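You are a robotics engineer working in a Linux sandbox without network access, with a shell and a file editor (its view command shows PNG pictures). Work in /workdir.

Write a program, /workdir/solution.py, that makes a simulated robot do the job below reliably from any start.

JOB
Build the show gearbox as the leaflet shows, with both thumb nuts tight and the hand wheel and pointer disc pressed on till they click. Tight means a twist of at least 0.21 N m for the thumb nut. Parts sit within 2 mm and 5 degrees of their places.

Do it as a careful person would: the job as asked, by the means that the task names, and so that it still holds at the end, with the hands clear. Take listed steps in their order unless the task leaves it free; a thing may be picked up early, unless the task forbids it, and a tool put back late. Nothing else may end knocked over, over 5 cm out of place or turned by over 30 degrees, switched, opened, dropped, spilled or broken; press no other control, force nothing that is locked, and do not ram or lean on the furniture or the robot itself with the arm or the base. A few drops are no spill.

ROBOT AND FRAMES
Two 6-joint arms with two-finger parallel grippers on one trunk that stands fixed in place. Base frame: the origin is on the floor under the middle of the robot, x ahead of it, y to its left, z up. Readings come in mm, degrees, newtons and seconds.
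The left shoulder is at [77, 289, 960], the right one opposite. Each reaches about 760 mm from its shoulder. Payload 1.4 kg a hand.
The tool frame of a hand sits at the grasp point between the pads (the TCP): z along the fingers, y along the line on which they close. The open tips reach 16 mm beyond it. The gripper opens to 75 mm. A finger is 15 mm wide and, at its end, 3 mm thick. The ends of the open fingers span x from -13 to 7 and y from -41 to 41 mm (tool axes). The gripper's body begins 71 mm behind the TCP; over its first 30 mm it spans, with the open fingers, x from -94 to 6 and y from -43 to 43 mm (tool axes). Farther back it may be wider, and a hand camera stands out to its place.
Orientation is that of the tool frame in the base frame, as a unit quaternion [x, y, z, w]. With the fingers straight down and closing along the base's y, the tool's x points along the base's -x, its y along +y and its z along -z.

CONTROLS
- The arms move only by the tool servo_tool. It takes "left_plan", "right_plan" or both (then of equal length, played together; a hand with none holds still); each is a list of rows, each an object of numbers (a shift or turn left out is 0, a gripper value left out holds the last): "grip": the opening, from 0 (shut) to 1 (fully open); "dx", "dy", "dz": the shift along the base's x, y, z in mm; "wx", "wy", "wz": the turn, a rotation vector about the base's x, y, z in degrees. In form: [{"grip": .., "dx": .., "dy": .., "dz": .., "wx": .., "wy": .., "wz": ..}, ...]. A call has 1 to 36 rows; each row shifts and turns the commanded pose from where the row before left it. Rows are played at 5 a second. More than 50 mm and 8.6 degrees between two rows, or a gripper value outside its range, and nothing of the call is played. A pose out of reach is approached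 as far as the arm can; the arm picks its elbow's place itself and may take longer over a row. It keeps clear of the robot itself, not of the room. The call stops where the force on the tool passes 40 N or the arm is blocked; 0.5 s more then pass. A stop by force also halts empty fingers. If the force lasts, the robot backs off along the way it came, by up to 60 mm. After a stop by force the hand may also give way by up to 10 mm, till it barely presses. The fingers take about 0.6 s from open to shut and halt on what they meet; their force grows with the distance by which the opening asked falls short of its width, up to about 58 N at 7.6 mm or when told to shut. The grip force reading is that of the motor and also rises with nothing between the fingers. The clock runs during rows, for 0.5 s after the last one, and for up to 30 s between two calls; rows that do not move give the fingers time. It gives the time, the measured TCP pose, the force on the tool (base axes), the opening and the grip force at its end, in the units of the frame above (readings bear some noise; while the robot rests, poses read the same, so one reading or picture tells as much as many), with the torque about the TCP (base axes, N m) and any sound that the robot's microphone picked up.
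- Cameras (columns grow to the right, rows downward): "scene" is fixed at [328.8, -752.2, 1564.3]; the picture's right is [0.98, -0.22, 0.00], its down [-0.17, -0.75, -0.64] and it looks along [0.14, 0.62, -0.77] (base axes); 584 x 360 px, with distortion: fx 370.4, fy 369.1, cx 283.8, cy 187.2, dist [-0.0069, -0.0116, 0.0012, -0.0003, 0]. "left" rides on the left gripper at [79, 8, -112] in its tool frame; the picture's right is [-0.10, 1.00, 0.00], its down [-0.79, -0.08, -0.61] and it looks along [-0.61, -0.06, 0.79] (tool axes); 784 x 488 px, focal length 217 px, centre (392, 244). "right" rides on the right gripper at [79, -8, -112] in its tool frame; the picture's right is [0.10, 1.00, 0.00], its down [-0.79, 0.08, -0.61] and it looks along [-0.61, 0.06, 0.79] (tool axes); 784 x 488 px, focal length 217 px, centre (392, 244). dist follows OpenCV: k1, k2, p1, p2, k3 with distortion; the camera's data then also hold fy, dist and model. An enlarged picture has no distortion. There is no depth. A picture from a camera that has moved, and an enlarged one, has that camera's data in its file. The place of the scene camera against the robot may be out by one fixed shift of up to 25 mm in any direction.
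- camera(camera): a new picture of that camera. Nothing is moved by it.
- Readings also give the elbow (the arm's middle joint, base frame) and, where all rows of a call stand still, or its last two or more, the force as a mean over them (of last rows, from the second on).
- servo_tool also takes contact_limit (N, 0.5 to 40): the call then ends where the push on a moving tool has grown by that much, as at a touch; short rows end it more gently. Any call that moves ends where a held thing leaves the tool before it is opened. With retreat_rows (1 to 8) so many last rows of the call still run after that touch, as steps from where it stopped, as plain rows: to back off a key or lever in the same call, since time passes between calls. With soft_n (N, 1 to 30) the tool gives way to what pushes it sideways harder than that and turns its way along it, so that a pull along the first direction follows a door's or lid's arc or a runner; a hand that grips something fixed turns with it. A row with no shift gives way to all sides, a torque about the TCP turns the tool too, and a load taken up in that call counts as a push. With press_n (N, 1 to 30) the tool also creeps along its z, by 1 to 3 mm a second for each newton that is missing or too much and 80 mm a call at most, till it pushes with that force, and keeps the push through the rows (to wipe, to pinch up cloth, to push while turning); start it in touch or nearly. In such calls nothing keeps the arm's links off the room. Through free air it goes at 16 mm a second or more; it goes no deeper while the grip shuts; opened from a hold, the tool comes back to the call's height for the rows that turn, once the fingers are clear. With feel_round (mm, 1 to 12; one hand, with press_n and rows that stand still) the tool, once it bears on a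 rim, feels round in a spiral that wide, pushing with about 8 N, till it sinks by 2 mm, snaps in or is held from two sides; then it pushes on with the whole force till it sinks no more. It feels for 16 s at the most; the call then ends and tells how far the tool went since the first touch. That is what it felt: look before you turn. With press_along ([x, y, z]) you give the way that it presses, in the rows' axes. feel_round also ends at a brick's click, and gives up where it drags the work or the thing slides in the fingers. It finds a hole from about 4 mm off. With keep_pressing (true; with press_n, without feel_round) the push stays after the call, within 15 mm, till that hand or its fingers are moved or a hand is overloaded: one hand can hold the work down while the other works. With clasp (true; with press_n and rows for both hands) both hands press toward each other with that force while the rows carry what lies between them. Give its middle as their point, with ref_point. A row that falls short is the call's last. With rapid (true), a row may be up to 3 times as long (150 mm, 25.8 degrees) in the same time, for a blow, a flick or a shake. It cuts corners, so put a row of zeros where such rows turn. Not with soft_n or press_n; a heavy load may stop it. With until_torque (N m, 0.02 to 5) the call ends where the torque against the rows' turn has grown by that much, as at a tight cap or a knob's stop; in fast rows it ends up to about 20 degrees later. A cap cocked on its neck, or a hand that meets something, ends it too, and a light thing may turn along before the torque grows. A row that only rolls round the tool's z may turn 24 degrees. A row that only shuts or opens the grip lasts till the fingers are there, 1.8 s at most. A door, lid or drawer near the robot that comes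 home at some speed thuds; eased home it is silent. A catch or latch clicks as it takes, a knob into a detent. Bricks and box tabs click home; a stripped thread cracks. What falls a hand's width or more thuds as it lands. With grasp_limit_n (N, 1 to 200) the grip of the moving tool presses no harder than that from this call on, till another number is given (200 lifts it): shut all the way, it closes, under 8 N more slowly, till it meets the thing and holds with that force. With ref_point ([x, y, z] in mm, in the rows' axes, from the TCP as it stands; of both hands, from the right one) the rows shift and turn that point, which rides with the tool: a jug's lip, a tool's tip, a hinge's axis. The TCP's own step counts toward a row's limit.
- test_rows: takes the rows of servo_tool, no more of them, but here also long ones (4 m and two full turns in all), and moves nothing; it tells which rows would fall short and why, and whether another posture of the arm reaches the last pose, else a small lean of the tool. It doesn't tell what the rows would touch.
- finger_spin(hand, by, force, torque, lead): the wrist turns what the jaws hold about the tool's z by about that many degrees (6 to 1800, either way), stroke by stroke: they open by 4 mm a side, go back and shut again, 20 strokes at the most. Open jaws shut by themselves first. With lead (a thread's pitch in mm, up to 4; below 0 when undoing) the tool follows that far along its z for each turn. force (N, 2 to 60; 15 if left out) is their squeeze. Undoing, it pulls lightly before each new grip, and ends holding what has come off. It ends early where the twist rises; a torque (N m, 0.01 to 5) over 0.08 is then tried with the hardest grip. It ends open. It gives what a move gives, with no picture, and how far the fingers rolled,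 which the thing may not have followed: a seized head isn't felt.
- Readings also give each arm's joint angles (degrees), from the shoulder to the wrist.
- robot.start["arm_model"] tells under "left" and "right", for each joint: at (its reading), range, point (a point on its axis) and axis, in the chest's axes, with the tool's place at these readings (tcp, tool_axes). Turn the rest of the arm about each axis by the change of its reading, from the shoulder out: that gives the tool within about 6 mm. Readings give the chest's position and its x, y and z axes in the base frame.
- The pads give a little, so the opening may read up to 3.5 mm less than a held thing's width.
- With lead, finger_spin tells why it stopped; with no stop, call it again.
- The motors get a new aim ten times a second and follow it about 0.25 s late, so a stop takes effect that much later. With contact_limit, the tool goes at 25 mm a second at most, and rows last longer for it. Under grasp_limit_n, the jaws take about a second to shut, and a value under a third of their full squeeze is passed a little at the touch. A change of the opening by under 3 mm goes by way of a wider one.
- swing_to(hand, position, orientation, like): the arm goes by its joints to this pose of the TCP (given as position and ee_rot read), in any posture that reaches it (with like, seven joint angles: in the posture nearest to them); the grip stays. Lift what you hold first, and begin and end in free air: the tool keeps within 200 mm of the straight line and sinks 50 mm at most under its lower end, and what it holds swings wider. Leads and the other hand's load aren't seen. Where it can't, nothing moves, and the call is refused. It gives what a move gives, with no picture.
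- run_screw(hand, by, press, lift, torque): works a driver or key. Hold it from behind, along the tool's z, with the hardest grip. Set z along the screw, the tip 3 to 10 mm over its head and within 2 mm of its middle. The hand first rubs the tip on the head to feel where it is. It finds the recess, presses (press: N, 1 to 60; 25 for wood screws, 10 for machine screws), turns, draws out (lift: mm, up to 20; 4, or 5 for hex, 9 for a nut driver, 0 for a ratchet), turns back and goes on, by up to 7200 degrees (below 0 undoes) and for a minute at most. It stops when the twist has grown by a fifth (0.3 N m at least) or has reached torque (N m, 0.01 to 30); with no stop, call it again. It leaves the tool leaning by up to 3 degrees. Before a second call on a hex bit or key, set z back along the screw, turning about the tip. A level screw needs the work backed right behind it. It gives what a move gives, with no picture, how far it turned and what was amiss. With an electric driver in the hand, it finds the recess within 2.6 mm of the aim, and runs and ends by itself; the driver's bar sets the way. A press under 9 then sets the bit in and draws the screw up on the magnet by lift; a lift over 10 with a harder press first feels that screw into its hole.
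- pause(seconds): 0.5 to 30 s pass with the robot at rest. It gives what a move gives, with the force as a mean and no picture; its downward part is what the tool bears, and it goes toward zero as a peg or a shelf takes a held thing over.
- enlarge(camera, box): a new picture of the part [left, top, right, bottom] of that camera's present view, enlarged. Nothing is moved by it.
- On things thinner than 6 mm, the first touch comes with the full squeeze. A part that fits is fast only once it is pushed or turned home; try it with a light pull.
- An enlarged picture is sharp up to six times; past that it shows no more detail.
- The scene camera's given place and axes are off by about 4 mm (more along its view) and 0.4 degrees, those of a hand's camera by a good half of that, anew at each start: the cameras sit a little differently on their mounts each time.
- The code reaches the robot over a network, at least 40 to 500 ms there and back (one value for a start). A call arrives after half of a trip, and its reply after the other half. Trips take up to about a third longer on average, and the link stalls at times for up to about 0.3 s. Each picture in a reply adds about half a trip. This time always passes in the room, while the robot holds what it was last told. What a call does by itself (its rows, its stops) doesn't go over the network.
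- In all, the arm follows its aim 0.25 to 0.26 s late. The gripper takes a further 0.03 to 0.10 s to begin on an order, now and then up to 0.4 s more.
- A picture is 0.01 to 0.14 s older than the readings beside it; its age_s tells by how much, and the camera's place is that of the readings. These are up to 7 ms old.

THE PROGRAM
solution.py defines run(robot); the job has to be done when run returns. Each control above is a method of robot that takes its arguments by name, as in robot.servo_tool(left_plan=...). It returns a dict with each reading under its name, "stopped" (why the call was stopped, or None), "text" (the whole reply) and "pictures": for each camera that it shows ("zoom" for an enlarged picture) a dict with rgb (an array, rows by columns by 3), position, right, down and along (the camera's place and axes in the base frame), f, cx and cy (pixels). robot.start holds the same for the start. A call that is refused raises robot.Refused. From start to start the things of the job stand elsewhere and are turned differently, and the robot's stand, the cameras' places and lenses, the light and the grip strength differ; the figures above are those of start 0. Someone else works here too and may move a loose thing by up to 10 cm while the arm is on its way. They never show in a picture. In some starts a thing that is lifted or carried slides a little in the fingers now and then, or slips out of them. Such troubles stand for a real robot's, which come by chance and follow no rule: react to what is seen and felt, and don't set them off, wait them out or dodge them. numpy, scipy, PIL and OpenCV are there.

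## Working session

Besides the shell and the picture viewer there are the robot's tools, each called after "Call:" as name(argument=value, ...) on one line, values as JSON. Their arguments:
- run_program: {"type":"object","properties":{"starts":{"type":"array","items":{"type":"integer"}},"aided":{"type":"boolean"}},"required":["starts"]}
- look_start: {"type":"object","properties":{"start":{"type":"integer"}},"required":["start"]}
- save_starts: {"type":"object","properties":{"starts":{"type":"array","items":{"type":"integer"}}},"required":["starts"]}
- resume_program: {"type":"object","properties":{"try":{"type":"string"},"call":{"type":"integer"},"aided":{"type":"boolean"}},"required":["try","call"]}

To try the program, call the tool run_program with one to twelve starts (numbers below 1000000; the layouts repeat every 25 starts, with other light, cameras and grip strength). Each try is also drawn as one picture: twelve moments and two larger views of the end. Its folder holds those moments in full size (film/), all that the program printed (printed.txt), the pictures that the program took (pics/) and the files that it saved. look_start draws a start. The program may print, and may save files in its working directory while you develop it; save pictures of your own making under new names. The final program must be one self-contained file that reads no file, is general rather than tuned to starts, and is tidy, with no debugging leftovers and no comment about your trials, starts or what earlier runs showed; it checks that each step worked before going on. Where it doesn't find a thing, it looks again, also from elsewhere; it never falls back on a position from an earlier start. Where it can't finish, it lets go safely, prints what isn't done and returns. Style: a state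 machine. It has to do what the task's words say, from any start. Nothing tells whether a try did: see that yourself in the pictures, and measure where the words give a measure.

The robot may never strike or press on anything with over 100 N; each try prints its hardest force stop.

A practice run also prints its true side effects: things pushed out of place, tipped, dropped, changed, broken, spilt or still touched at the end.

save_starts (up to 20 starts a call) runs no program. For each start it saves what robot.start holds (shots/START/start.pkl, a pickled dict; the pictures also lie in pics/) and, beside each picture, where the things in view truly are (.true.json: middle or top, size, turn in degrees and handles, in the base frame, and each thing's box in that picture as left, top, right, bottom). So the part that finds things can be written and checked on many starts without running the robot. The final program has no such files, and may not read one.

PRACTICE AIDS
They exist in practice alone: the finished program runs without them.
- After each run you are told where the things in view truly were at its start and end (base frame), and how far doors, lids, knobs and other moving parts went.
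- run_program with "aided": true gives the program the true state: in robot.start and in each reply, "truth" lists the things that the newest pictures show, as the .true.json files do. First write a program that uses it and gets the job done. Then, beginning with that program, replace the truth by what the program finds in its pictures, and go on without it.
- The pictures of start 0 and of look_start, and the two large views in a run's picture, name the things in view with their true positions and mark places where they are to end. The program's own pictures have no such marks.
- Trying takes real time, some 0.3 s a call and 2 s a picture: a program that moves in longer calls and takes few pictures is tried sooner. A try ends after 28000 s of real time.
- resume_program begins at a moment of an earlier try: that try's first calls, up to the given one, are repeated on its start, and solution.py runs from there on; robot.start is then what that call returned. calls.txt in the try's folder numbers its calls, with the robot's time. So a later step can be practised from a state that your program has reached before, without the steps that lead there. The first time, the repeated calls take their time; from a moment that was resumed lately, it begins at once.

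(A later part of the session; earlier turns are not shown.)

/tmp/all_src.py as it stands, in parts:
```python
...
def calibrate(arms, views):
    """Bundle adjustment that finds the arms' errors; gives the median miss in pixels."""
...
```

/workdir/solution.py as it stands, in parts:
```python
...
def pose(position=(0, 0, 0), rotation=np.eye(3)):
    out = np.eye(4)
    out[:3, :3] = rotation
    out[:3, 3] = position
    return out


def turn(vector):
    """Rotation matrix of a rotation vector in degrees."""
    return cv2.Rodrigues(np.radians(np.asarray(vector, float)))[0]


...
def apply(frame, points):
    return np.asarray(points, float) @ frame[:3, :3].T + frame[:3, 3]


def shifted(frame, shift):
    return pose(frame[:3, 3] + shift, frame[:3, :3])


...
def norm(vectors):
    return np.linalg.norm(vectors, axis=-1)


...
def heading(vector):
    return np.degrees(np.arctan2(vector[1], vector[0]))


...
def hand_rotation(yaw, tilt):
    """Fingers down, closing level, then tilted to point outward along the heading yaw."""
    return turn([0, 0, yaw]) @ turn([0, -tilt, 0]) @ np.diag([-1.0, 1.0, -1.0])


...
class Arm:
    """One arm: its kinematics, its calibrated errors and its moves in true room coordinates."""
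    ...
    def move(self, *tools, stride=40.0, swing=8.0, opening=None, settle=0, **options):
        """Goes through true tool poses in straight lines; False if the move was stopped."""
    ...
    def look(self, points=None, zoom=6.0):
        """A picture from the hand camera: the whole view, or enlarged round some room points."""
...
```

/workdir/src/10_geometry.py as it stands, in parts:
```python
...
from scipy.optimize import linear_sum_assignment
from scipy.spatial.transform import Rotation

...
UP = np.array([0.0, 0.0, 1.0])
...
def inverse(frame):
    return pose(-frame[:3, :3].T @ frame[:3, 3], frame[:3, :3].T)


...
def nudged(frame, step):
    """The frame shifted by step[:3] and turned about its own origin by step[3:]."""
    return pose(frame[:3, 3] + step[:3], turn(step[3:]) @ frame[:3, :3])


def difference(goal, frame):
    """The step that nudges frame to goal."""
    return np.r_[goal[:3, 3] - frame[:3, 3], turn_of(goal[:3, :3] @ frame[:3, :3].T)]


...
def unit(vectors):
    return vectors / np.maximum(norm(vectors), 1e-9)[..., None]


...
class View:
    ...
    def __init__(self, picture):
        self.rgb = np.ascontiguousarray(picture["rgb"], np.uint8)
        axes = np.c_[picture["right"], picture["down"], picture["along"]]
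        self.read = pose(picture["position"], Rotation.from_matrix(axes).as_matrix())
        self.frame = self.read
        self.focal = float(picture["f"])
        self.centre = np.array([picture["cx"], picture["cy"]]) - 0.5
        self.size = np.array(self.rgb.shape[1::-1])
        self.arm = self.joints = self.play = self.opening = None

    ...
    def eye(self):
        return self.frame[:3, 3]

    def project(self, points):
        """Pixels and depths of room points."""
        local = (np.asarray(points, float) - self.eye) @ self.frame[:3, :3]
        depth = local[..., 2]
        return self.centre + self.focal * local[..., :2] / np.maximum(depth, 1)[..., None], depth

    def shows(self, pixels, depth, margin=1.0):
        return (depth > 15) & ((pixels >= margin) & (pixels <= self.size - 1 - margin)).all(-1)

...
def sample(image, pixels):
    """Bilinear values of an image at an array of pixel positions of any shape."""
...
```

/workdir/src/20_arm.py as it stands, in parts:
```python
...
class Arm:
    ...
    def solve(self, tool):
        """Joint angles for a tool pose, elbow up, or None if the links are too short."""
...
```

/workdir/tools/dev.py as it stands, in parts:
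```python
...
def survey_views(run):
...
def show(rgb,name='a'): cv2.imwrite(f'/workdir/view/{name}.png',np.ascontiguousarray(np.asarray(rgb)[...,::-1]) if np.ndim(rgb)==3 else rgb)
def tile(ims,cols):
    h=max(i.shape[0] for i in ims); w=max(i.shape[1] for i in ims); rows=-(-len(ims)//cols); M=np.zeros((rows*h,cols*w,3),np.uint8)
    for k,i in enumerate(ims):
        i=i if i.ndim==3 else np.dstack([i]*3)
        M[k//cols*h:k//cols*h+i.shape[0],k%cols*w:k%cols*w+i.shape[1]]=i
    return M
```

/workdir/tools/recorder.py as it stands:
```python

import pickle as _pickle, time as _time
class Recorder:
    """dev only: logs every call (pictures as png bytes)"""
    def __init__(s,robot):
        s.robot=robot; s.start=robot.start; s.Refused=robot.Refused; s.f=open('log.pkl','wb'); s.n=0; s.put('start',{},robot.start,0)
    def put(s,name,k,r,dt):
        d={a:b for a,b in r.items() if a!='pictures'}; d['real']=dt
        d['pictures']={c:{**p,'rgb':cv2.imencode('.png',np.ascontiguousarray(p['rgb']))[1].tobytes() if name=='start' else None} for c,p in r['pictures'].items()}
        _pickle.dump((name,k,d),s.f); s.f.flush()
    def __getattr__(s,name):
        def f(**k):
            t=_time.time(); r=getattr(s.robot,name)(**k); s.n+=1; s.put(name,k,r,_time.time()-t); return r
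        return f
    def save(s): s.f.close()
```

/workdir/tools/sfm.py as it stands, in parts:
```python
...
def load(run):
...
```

View /workdir/view/a.png

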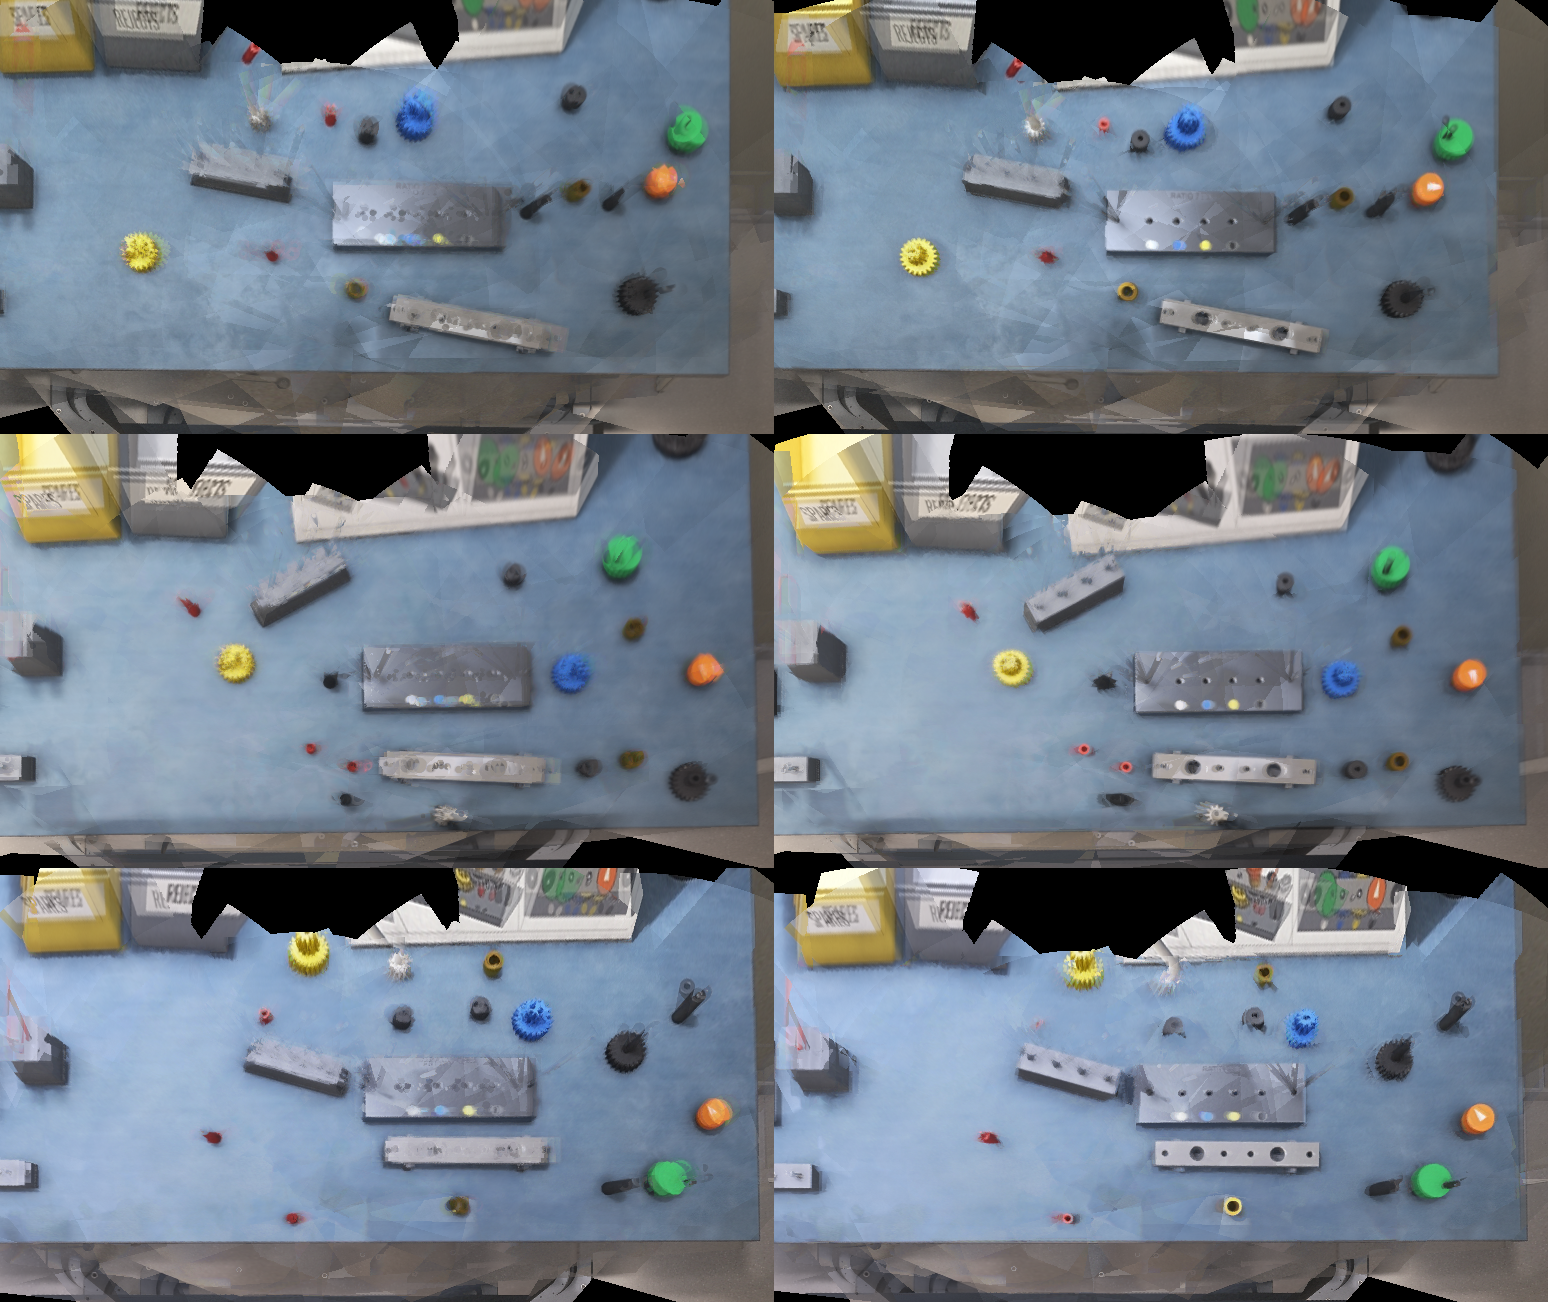

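```bash
cd /workdir; cat > /tmp/survey.py <<'EOF'

SURVEY = [(300, 470, 930, 20, 0), (430, 450, 895, 5, 18), (330, 400, 900, -45, 8), (480, 320, 915, -10, 15),
          (310, 290, 885, 5, 30), (260, 210, 930, -55, 0), (390, 170, 880, 20, 20), (560, 160, 920, -15, 35),
          (290, 80, 930, 0, 0), (390, 30, 870, -50, 32), (350, -30, 905, -15, 15), (530, -40, 890, -30, 42)]
def run(robot):
    robot=Recorder(robot)
    arms=[Arm(robot,s) for s in ('left','right')]
    park=lambda a: pose([250,450*a.outward,960],hand_rotation(20*a.outward,0))
    for a in arms: a.move(park(a))
    V=[]
    for a in arms:
        for x,y,z,yaw,tilt in SURVEY:
            T=pose([x,y*a.outward,z],hand_rotation(yaw*a.outward,tilt))
            if not a.move(T,settle=2): print('stop',a.reply['stopped'])
            V.append(a.look())
        a.move(park(a))
    t=_time.time(); print(calibrate(arms,V),_time.time()-t)
    L=[('shaft',542,122,35,64),('pinion',479,272,18,64),('yellow',382,197,30,24),('short',624,266,10,13),('nut',561,40,16,15),('stud',455,17,20,73),('hole',455,-50,30,14)]
    R=[('blue',414,-501,30,24),('pillar',531,-437,12,38),('bush',460,-364,16,14),('pointer',569,-315,23,19),('output',402,-280,30,39),('wheel',595,-208,28,40),('long',540,-114,10,25),('hole',455,-130,30,14),('bridge',315,-170,45,18)]
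    Z=[]
    for a,things in zip(arms,(L,R)):
        for name,x,y,r,h in things:
            c=np.array([x,y,740+h/2]); az=heading(c-a.foot); d=norm((c-a.foot)[:2]); u=turn([0,0,az])[:,0]
            box=c+np.array(list(itertools.product((-r-4,r+4),(-r-4,r+4),(-h/2-4,h/2+4))))
            for back,z,tilt in ((-40,860,max(5,(d+40-440)/4.2)),(50,835,30)):
                p=c-u*back; p[2]=z; T=pose(p,hand_rotation(az,tilt))
                cam=apply(T,[79,0,-112])
                if cam[0]<190: T=pose(p,hand_rotation(az,10)); T=shifted(T,u*20)
                a.move(T,settle=2); v=a.look(box); v.name=name; Z.append(v); V.append(a.look()); v.wide=V[-1]
        a.move(park(a))
    robot.save()
EOF
cat src/*.py tools/recorder.py /tmp/survey.py > solution.py
```

```text
(no output)
```

Call:
run_program(starts=[2], aided=true)

```text
start 2: the program ran to its end; ended at 152 s after 150 calls; force stops 0; side effects: none; picture: runs/008_start2/film.png
truly, at the start (base frame, mm): steel shaft middle [551.0, 242.0, 774.0], turned -94.0 degrees; steel shaft middle [548.0, 202.0, 774.0], turned -94.0 degrees; steel shaft middle [545.0, 162.0, 774.0], turned -94.0 degrees; steel shaft middle [542.0, 122.0, 774.0], turned -94.0 degrees; input pinion middle [479.0, 272.0, 772.0], turned -53.0 degrees; double gear middle [414.0, -501.0, 752.0], turned 120.0 degrees; double gear middle [382.0, 197.0, 752.0], turned 14.0 degrees; output gear middle [402.0, -280.0, 759.0], turned -143.0 degrees; short spacer middle [624.0, 266.0, 746.0], turned -75.0 degrees; short spacer middle [593.0, -106.0, 746.0], turned -24.0 degrees; long spacer middle [540.0, -114.0, 752.0], turned -80.0 degrees; bridge plate middle [315.0, -90.0, 755.0], turned -90.0 degrees; pillar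 middle [259.0, -86.0, 759.0], turned -123.0 degrees; flanged bush middle [460.0, -364.0, 747.0], turned -67.0 degrees; pillar middle [531.0, -437.0, 759.0], turned -145.0 degrees; flanged bush middle [380.0, -160.0, 747.0], turned 12.0 degrees
truly, at the end (base frame, mm): steel shaft middle [545.0, 162.0, 774.0], turned -94.0 degrees; steel shaft middle [542.0, 122.0, 774.0], turned -94.0 degrees; double gear middle [414.0, -501.0, 752.0], turned 120.0 degrees; output gear middle [402.0, -280.0, 759.0], turned -143.0 degrees; short spacer middle [624.0, 266.0, 746.0], turned -75.0 degrees; short spacer middle [593.0, -106.0, 746.0], turned -24.0 degrees; long spacer middle [540.0, -114.0, 752.0], turned -80.0 degrees; bridge plate middle [315.0, -90.0, 755.0], turned -90.0 degrees; pillar middle [259.0, -86.0, 759.0], turned -123.0 degrees; flanged bush middle [460.0, -364.0, 747.0], turned -67.0 degrees; pillar middle [531.0, -437.0, 759.0], turned -145.0 degrees; flanged bush middle [380.0, -160.0, 747.0], turned 12.0 degrees; thumb nut middle [561.0, 40.0, 747.0], turned -151.0 degrees; thumb nut middle [372.0, -52.0, 747.0], turned 131.0 degrees; hand wheel middle [595.0, -208.0, 760.0], turned 94.0 degrees; pointer disc middle [569.0, -315.0, 750.0], turned -78.0 degrees
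0.20638450697362792 11.084229946136475
```

```bash
cd /workdir; cat > /tmp/t2.py <<'EOF'
exec(open('/workdir/tools/dev.py').read())
F=sorted(glob.glob('runs/008_start2/pics/*zoom.png'))
ims=[cv2.imread(f)[::-1,::-1,::-1][:,110:674] for f in F]
ims=[cv2.resize(i,None,fx=0.62,fy=0.62,interpolation=cv2.INTER_AREA) for i in ims]
show(tile(ims[1::2],4),'a'); show(tile(ims[0::2],4),'b')
EOF
python3 /tmp/t2.py
```

```text
(no output)
```

View /workdir/view/a.png

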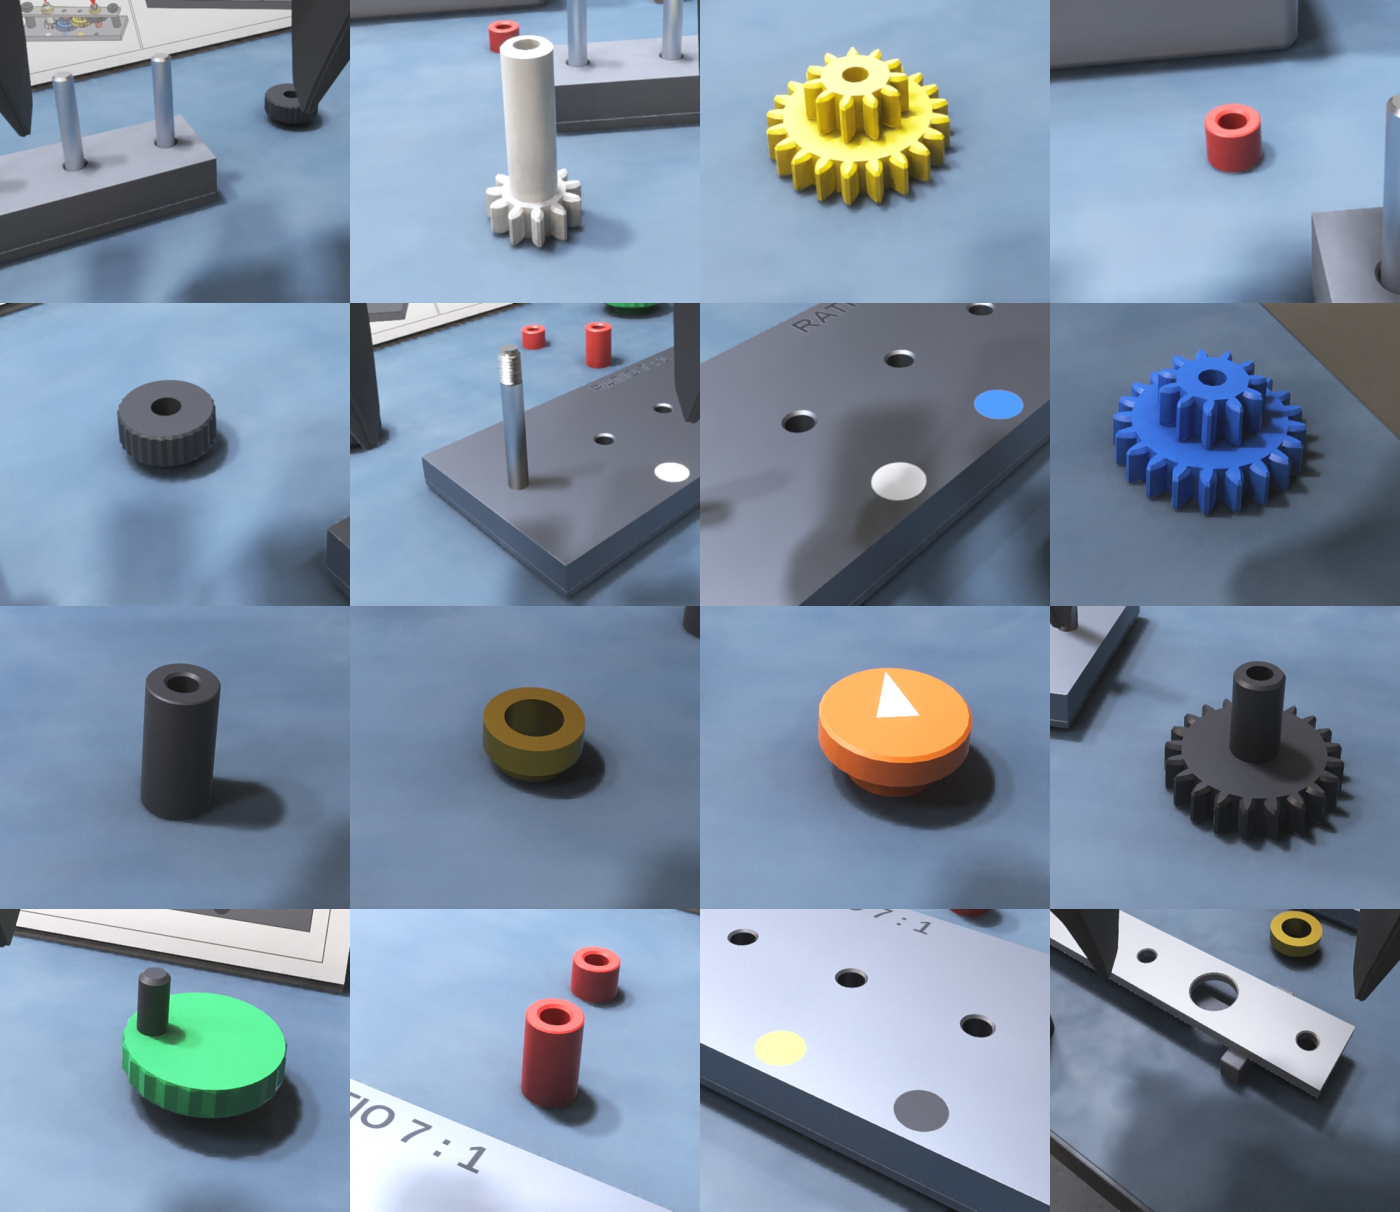

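View /workdir/view/b.png

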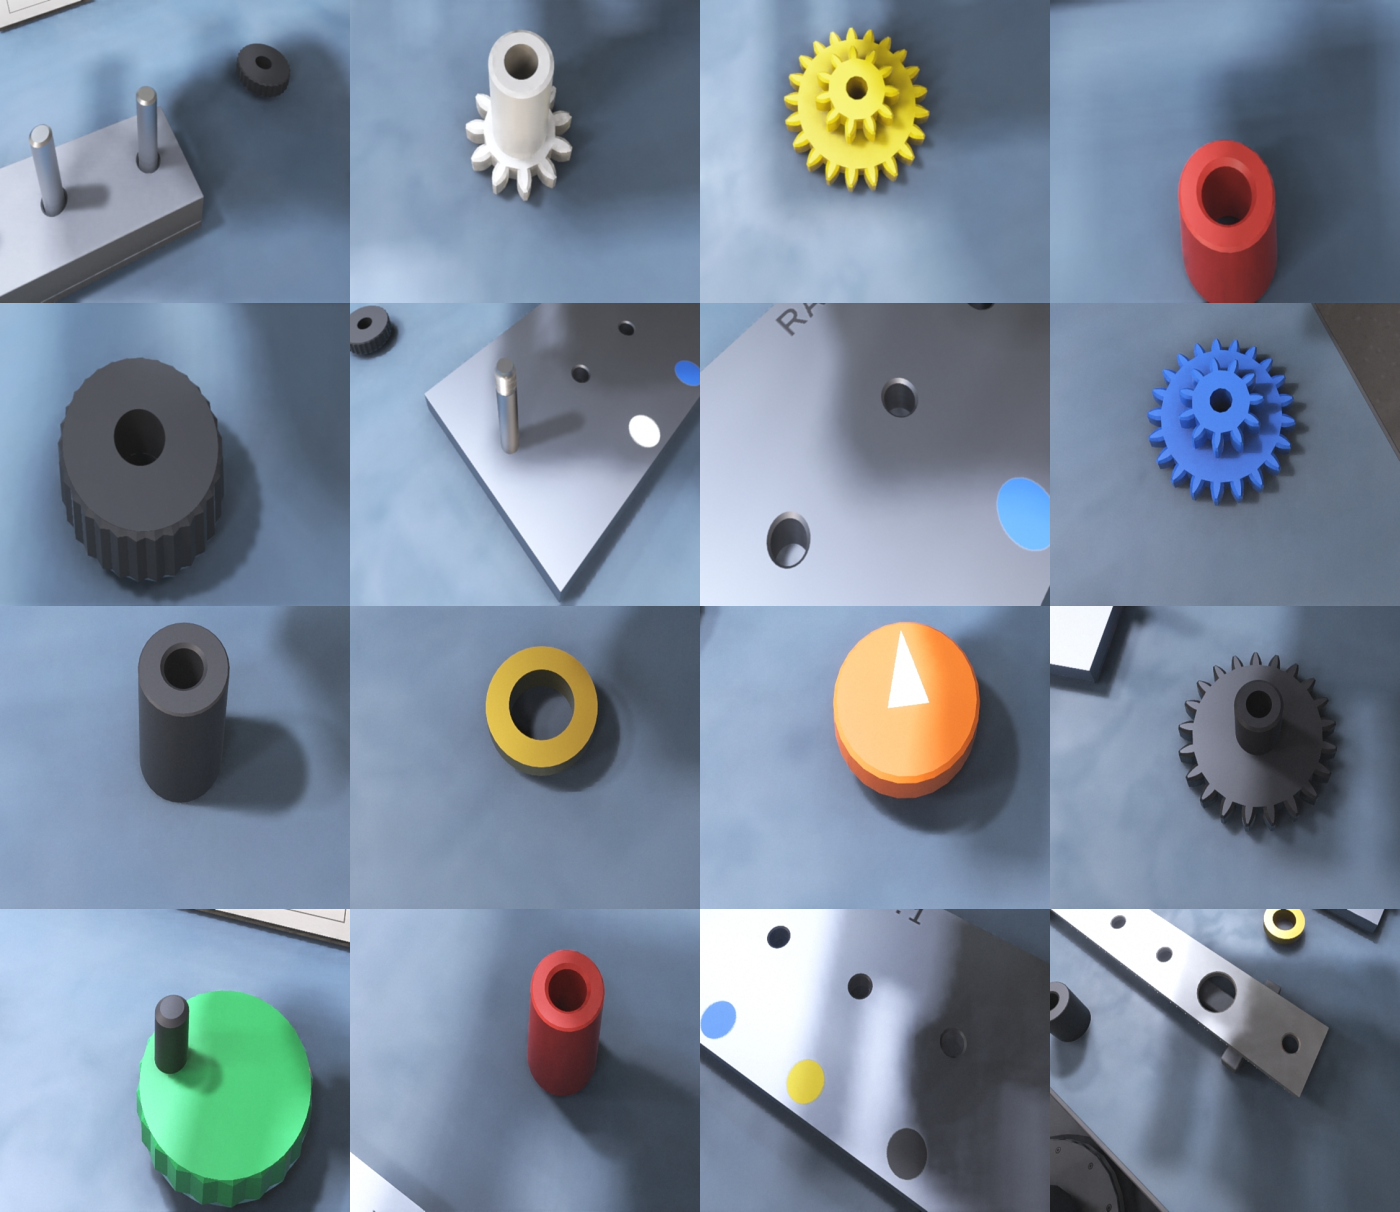

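```bash
cd /workdir
cp /tmp/survey.py tools/closeups.py
sed -i 's/^from scipy.spatial.transform import Rotation/from scipy.spatial import ConvexHull\nfrom scipy.spatial.transform import Rotation/' src/10_geometry.py
cat > src/40_shape.py <<'EOF'
# ---------------------------------------------------------------- shapes


class Shape:
    """A union of convex solids, each given by its corners, with marks drawn on upward faces."""

    def __init__(self, solids, marks=(), spacing=1.0):
        hulls = [ConvexHull(corners) for corners in solids]
        self.planes = [np.unique(hull.equations.round(4), axis=0) for hull in hulls]
        self.balls = [(hull.points.mean(0), norm(hull.points - hull.points.mean(0)).max()) for hull in hulls]
        self.corners = np.concatenate(solids)
        self.height, self.radius = self.corners[:, 2].max(), norm(self.corners[:, :2]).max()
        edges = [edge + (k,) for k, hull in enumerate(hulls) for edge in self.edges_of(hull)]
        edges += [(a, b, UP, UP, -1) for loop in marks for a, b in zip(loop, np.roll(loop, 1, 0))]
        starts, ends, first, second, owner = map(np.array, zip(*edges))
        counts = np.maximum(np.round(norm(ends - starts) / spacing), 1).astype(int)
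        edge = np.repeat(np.arange(len(edges)), counts)
        along = np.concatenate([(np.arange(count) + 0.5) / count for count in counts])
        points = starts[edge] + along[:, None] * (ends - starts)[edge]
        bare = np.ones(len(points), bool)
        for k, planes in enumerate(self.planes):
            bare &= np.isin(owner[edge], (k, -1)) | ((points @ planes[:, :3].T + planes[:, 3]).max(1) > 0.02)
        edge, self.points = edge[bare], points[bare]
        self.tangents, self.lengths = unit(ends - starts)[edge], (norm(ends - starts) / counts)[edge]
        self.faces = np.stack([first[edge], second[edge]])
        self.is_mark = owner[edge] < 0
        self.sharp = self.is_mark | ((self.faces[0] * self.faces[1]).sum(1) < 0.3)

    @staticmethod
    def edges_of(hull):
        normals = hull.equations[:, :3]
        for face, (corners, neighbours) in enumerate(zip(hull.simplices, hull.neighbors)):
            for k, other in enumerate(neighbours):
                if face < other and normals[face] @ normals[other] < 0.9999:
                    yield hull.points[corners[k - 1]], hull.points[corners[k - 2]], normals[face], normals[other]

    def distance(self, points):
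        """A lower bound of the points' distances from the shape; below 0 inside it."""
        return np.min([(points @ planes[:, :3].T + planes[:, 3]).max(-1) for planes in self.planes], 0)

    def hides(self, points, eye, margin):
        """Which points the shape, grown by the margin, hides from the eye."""
        hidden, rays = np.zeros(len(points), bool), eye - points
        directions = unit(rays)
        for planes, (middle, reach) in zip(self.planes, self.balls):
            offset = eye - middle
            near = ~hidden & (offset @ offset - (directions @ offset) ** 2 < (reach + abs(margin)) ** 2)
            if near.any():
                outside = points[near] @ planes[:, :3].T + planes[:, 3] - margin
                rate = rays[near] @ planes[:, :3].T + 1e-9
                crossing = -outside / rate
                hidden[near] = (np.where(rate < 0, crossing, 0).max(1, initial=0)
                                < np.where(rate > 0, crossing, 1).min(1, initial=1))
        return hidden

    def contour(self, eye):
        """Indices of the edge points that show from the eye, given in the shape's own frame."""
        front = ((eye - self.points) * self.faces).sum(-1) > 0
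        index = np.flatnonzero((front[0] != front[1]) | (front[0] & self.sharp))
        return index[~self.hides(self.points[index], eye, -0.03)]


def ring(radius, z, x=0.0, y=0.0, count=None):
    angles = np.linspace(0, 2 * np.pi, count or int(24 + 1.5 * radius), endpoint=False)
    return np.c_[x + radius * np.cos(angles), y + radius * np.sin(angles), np.full(len(angles), z)]


def drum(radius, low, high, bevel=0.0, x=0.0):
    levels = [(radius - bevel, low), (radius, low + bevel), (radius, high - bevel), (radius - bevel, high)]
    return np.concatenate([ring(r, z, x, count=int(24 + 1.5 * radius)) for r, z in levels[::1 if bevel else 3]])


def block(xs, ys, zs):
    return np.array(list(itertools.product(xs, ys, zs)), float)


def gear(teeth, low, high, bevel=1.5, root=3.3, w0=1.6, w1=1.6, w2=0.6, tip=2.5):
    """The root disc and the bevelled teeth of a module 2.5 gear, with a tooth along x."""
    pitch = 1.25 * teeth
    flank = ((pitch - root - 0.4, w0), (pitch, w1), (pitch + tip, w2))
    tooth = np.array([(r, side * half * narrow, z) for r, half in flank for side in (-1, 1)
                      for narrow, z in ((0.3, low), (1, low + bevel), (1, high - bevel), (0.3, high))])
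    return [drum(pitch - root, low, high)] + [tooth @ turn([0, 0, 360 * k / teeth]) for k in range(teeth)]
EOF
cat > src/50_fit.py <<'EOF'
# ---------------------------------------------------------------- fitting shapes to pictures


class Contour:
    """The edges of a shape that one view should show, other bodies being in the way."""

    def __init__(self, view, shape, frame, others=(), most=500):
        self.view, self.shape = view, shape
        index = shape.contour(apply(inverse(frame), view.eye))
        index = index[view.shows(*view.project(apply(frame, shape.points[index])), margin=3)]
        index = index[::len(index) // most + 1]
        for other, place in others:
            own = inverse(place)
            index = index[~other.hides(apply(own @ frame, shape.points[index]), apply(own, view.eye), 0.8)]
        self.index, self.points, self.tangents = index, shape.points[index], shape.tangents[index]
        depth = view.project(apply(frame, self.points))[1]
        self.scale = view.focal / np.median(depth) if len(index) else 1.0

    def drawn(self, frame):
        """Pixels of the edge points and the edges' normals there."""
        pixels = self.view.project(apply(frame, self.points))[0]
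        along = unit(self.view.project(apply(frame, self.points + 0.1 * self.tangents))[0] - pixels)
        return pixels, along[:, ::-1] * [1, -1]

    def scores(self, frame, shifts, blur):
        """How well the picture's edges agree with the contour, for each shift of the shape."""
        normals = self.drawn(frame)[1]
        pixels = self.view.project(apply(frame, self.points) + shifts[:, None])[0]
        field = sample(edge_field(self.view, max(0.7, round(2 * blur * self.scale) / 2)), pixels)
        return np.einsum("spc,pc->s", field, doubled(normals).astype(np.float32)) / max(len(normals), 1)

    def offsets(self, frame, reach):
        """Pixels along each normal to the likeliest edge within reach, and that edge's weight."""
        pixels, normals = self.drawn(frame)
        span = max(reach * self.scale, 1.5)
        steps = np.arange(-np.ceil(span) - 1.5, np.ceil(span) + 1.6, 0.5)
        line = pixels[:, None] + steps[:, None] * normals[:, None]
        along = (normals[:, ::-1] * [1, -1])[:, None] * np.clip(0.3 * self.scale, 0.4, 2.0)
        colours = sum(sample(smoothed(self.view), line + side * along) for side in (-1, 0, 1)) / 3
        strength = norm(colours[:, 2:] - colours[:, :-2])
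        before, here, after = strength[:, :-2], strength[:, 1:-1], strength[:, 2:]
        merit = ((here > before) & (here >= after)) * here * np.exp(-(steps[2:-2] / span) ** 2)
        best = np.arange(len(pixels)), merit.argmax(1)
        peak = 0.25 * (after[best] - before[best]) / np.maximum(2 * here[best] - before[best] - after[best], 1e-3)
        weight = (merit[best] > 0) * here[best] ** 3 / (here[best] ** 3 + 5.0 ** 3)
        return steps[2:-2][best[1]] + np.clip(peak, -0.5, 0.5), weight

    def slopes(self, frame, pivot):
        """Pixels along each normal per mm and degree that the shape moves about the pivot."""
        pixels, normals = self.drawn(frame)
        points = apply(frame, self.points)
        moves = [np.eye(3)[k] for k in range(3)] + [np.radians(np.cross(axis, points - pivot)) for axis in np.eye(3)]
        return np.stack([((self.view.project(points + 0.1 * move)[0] - pixels) * normals).sum(1) * 10
                         for move in moves], 1)


def doubled(normals):
    return np.stack([normals[..., 0] ** 2 - normals[..., 1] ** 2, 2 * normals[..., 0] * normals[..., 1]], -1)


def smoothed(view):
    if "smooth" not in view.cache:
        view.cache["smooth"] = cv2.GaussianBlur(view.rgb.astype(np.float32), (0, 0), 0.7)
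    return view.cache["smooth"]


def edge_directions(rgb, blur):
    """Per pixel, the edge normal with its angle doubled: of length near 1 on an edge, else near 0."""
    soft = cv2.GaussianBlur(rgb.astype(np.float32), (0, 0), blur)
    across, down = (cv2.Sobel(soft, -1, 1 - k, k, scale=1 / 8) for k in (0, 1))
    xx, yy, xy = (np.einsum("ijc,ijc->ij", a, b) for a, b in ((across, across), (down, down), (across, down)))
    return np.dstack([xx - yy, 2 * xy]) / (xx + yy + np.float32(12 / np.hypot(blur, 1)) ** 2)[..., None]


def edge_field(view, blur):
    if blur not in view.cache:
        view.cache[blur] = edge_directions(view.rgb, blur)
    return view.cache[blur]


@dataclass
class Fit:
    frame: np.ndarray
    support: float = 0.0
    doubt: np.ndarray = None


def grid(*axes):
    """All sums of multiples of some steps; each axis is (step vector, count to either side)."""
    lines = [np.arange(-count, count + 1)[:, None] * np.asarray(step, float) for step, count in axes]
    return np.array([sum(parts) for parts in itertools.product(*lines)])


def search(shape, frames, views, shifts, others=lambda view: (), blur=0.4):
    """The best of some poses, each tried at all the shifts."""
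    best = Fit(frames[0], -1.0)
    for frame in frames:
        contours = [Contour(view, shape, frame, others(view), most=250) for view in views]
        weights = [len(contour.index) * min(contour.scale, 2.0) for contour in contours]
        if sum(weights) > 10:
            scores = sum(weight * contour.scores(frame, shifts, blur)
                         for contour, weight in zip(contours, weights) if weight) / sum(weights)
            if scores.max() > best.support:
                best = Fit(shifted(frame, shifts[scores.argmax()]), float(scores.max()))
    return best


def refine(shape, frame, views, doubt, others=lambda view: (), expected=None, pivot=(0, 0, 0),
           reaches=(1.2, 0.7, 0.4)):
    """Robust least-squares fit of a shape's edges to the views.

    doubt is the covariance, about the expected pose, of the pivot's place and of the turn round it.
    """
    centred = pose(pivot)
    expected = (frame if expected is None else expected) @ centred
    prior = np.linalg.inv(doubt)
    matrix, support = prior, 0.0
    for reach in reaches:
        contours = [Contour(view, shape, frame, others(view)) for view in views]
        contours = [contour for contour in contours if len(contour.index) > 8]
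        if not contours:
            return Fit(frame, 0.0, doubt)
        slopes = np.concatenate([contour.slopes(frame, apply(frame, pivot)) for contour in contours])
        offsets, strength = np.concatenate([contour.offsets(frame, reach) for contour in contours], 1)
        scale = np.concatenate([np.full(len(contour.index), contour.scale) for contour in contours])
        noise, step = np.hypot(0.45, 0.1 * scale), np.zeros(6)
        for tolerance in (reach * scale, 0.5 * reach * scale, 0.25 * reach * scale, 0, 0):
            agreement = 1 / (1 + ((offsets - slopes @ step) / (1.5 * np.maximum(tolerance, noise))) ** 2) ** 2
            weight = strength * agreement / (2 * noise) ** 2
            matrix = prior + (slopes.T * weight) @ slopes
            step = np.linalg.solve(matrix, slopes.T @ (weight * offsets) + prior @ difference(expected, frame @ centred))
        support = np.average(strength * (np.abs(offsets - slopes @ step) < 2 * noise), weights=np.minimum(scale, 2))
        frame = nudged(frame @ centred, step) @ inverse(centred)
    return Fit(frame, float(support), np.linalg.inv(matrix))


def spread(across, height, lean, spin):
    return np.diag(np.array([across, across, height, lean, lean, spin], float) ** 2)
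EOF
sed -i 's/^        self.arm = self.joints = self.play = self.opening = None/        self.arm = self.joints = self.play = self.opening = None\n        self.cache = {}/' src/10_geometry.py
cat >> tools/dev.py <<'EOF'
def overlay(view,items,k=1,others=(),crop=None):
    I=cv2.resize(view.rgb,None,fx=k,fy=k,interpolation=cv2.INTER_CUBIC); allp=[]
    for n,(shape,frame) in enumerate(items):
        c=Contour(view,shape,frame,others,most=900); px=c.drawn(frame)[0]; allp.append(px)
        for p in px: cv2.circle(I,tuple(int(round(((a+.5)*k-.5)*16)) for a in p),12,[(255,0,255),(0,255,0),(255,255,0),(0,255,255)][n%4],-1,cv2.LINE_AA,4)
    if crop is not None and len(allp[0]):
        p=allp[0]*k; lo=np.maximum(p.min(0)-crop,0).astype(int); hi=(p.max(0)+crop).astype(int); I=I[lo[1]:hi[1],lo[0]:hi[0]]
    return np.ascontiguousarray(I[::-1,::-1])
def fitbox(I,w,h):
    s=min(w/I.shape[1],h/I.shape[0]); return cv2.resize(I,None,fx=s,fy=s,interpolation=cv2.INTER_AREA)
EOF
cat > /tmp/t.py <<'EOF'
exec(open('/workdir/tools/dev.py').read())
arms,V,truth=survey_views('008_start2')
W=[v for v in V if v.focal<220]; print(len(W),calibrate(arms,W))
for a,b in zip(V,V[1:]):
    if a.focal>220: a.frame=b.frame@inverse(b.read)@a.read
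for a in arms: print(a.errors)
pickle.dump((arms,V,truth),open('cache/close.pkl','wb'))
EOF
python3 /tmp/t.py
cat > tools/shapes_fit.py <<'EOF'
exec(open('/workdir/tools/dev.py').read())
arms,V,truth=pickle.load(open('cache/close.pkl','rb')); Z=[v for v in V if v.focal>220]; W=[v for v in V if v.focal<220]
L=[('shaft',542,122),('pinion',479,272),('yellow',382,197),('short',624,266),('nut',561,40),('stud',455,17),('hole',455,-50),('blue',414,-501),('pillar',531,-437),('bush',460,-364),('pointer',569,-315),('output',402,-280),('wheel',595,-208),('long',540,-114),('hole2',455,-130),('bridge',315,-90)]
views={n:Z[2*k:2*k+2] for k,(n,_,_) in enumerate(L)}; where={n:(x,y) for n,x,y in L}
G=dict(bevel=1.5,root=3.3,w0=1.6,w1=1.6,w2=0.6,tip=2.5)
def tube(r,h,b,i): return Shape([drum(r,0,h,b)],[ring(i,h-0.0)])
def dbl(h1,h2,i,**g): return Shape(gear(21,0,h1,**g)+gear(11,h1,h2,**g),[ring(i,h2)])
M={'shaft':(lambda r,b:Shape([drum(r,18,58,b)]),dict(r=4,b=.8),0),
 'short':(tube,dict(r=7.8,h=12.5,b=.6,i=4.8),0),'long':(tube,dict(r=7.8,h=25,b=.6,i=4.8),0),'pillar':(tube,dict(r=9.8,h=38,b=.6,i=4.8),0),
 'nut':(lambda r,h,l,i:Shape([drum(r,l,h),drum(7,0,l)],[ring(i,h)]),dict(r=13.6,h=15,l=4,i=4.3),0),
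 'bush':(lambda r,h,l,i,r2,b:Shape([drum(r,l,h),drum(r2,0,l+2,b)],[ring(i,h)]),dict(r=14,h=13.5,l=5.5,i=8.3,r2=11,b=.8),0),
 'pointer':(lambda r,h,l,b,r2:Shape([drum(r,l,h,b),drum(r2,0,l)]),dict(r=21,h=19,l=11,b=1,r2=12),-78),
 'wheel':(lambda r,h,l,x,r2,b:Shape([drum(r,l,h),drum(12,0,l),drum(r2,h-3,40,b,x)]),dict(r=25.5,h=22,l=11,x=18,r2=5,b=1),94),
 'pinion':(lambda h1,r,b,i,**g:Shape(gear(11,0,h1,**g)+[drum(r,1,64,b)],[ring(i,64)]),dict(h1=10.5,r=8,b=1,i=4.3,**G),-53),
 'output':(lambda h1,r,b,i,**g:Shape(gear(21,0,h1,**g)+[drum(r,1,39,b)],[ring(i,39)]),dict(h1=10.5,r=8,b=1,i=4.3,**G),-143),
 'yellow':(dbl,dict(h1=10.5,h2=24,i=4.3,**G),14),'blue':(dbl,dict(h1=10.5,h2=24,i=4.3,**G),120)}
def cost(shape,frame,vs):
    f=refine(shape,frame,vs,spread(5,5,.3,10),reaches=(.6,.4)); c=[];w=[]
    for v in vs:
        C=Contour(v,shape,f.frame,most=3000); o,s=C.offsets(f.frame,.7); c.append(1-s*np.exp(-(o/C.scale/.3)**2)); w.append(shape.lengths[C.index])
    return np.average(np.concatenate(c),weights=np.concatenate(w)),f
if __name__=='__main__':
  ims=[]
  for n in (sys.argv[1:] or M):
    make,p,yaw=M[n]; vs=views[n]; sh=make(**p); F=pose([*where[n],745 if n=='shaft' else 740],turn([0,0,yaw]))
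    f=search(sh,[F],vs,grid(([1,0,0],8),([0,1,0],8),([0,0,1],8)),blur=.7)
    f=refine(sh,f.frame,vs,spread(5,5,.3,10)); best,f=cost(sh,f.frame,vs)
    for d in (.5,.2,.08):
        for k in p:
            for sg in (1,-1):
                while True:
                    q=dict(p); q[k]+=sg*d
                    if q[k]<0.05: break
                    c,g=cost(make(**q),f.frame,vs)
                    if c<best-1e-4: best,f,p=c,g,q
                    else: break
    print(n,round(best,2),round(f.support,2),difference(f.frame,F),{k:round(v,2) for k,v in p.items()},flush=True)
    ims+=[fitbox(overlay(v,[(make(**p),f.frame)],1.5,crop=20),330,330) for v in vs[1:]]
  show(tile(ims,4))
EOF
time python3 tools/shapes_fit.py
```

```text
58 0.2336013754260682
[ 0.62 -0.11 -0.05 -3.86 -0.48  4.91  0.04 -0.03  0.04  0.44 -3.36  1.82 -1.45  0.2   0.24 -0.    0.18 -0.17  0.03]
[-0.41 -0.01  0.46 -2.39  0.38  1.53  0.05  0.01  0.4   0.7  -0.76 -3.3   4.05 -0.06 -0.29 -0.    0.01 -0.26 -0.55]Traceback (most recent call last):
  File "/workdir/tools/shapes_fit.py", line 27, in <module>
    f=refine(sh,f.frame,vs,spread(5,5,.3,10)); best,f=cost(sh,f.frame,vs)
                                                      ~~~~^^^^^^^^^^^^^^^
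  File "/workdir/tools/shapes_fit.py", line 21, in cost
    return np.average(np.concatenate(c),weights=np.concatenate(w)),f
                      ~~~~~~~~~~~~~~^^^
ValueError: need at least one array to concatenate

real	0m0.767s
user	0m0.496s
sys	0m0.131s
```

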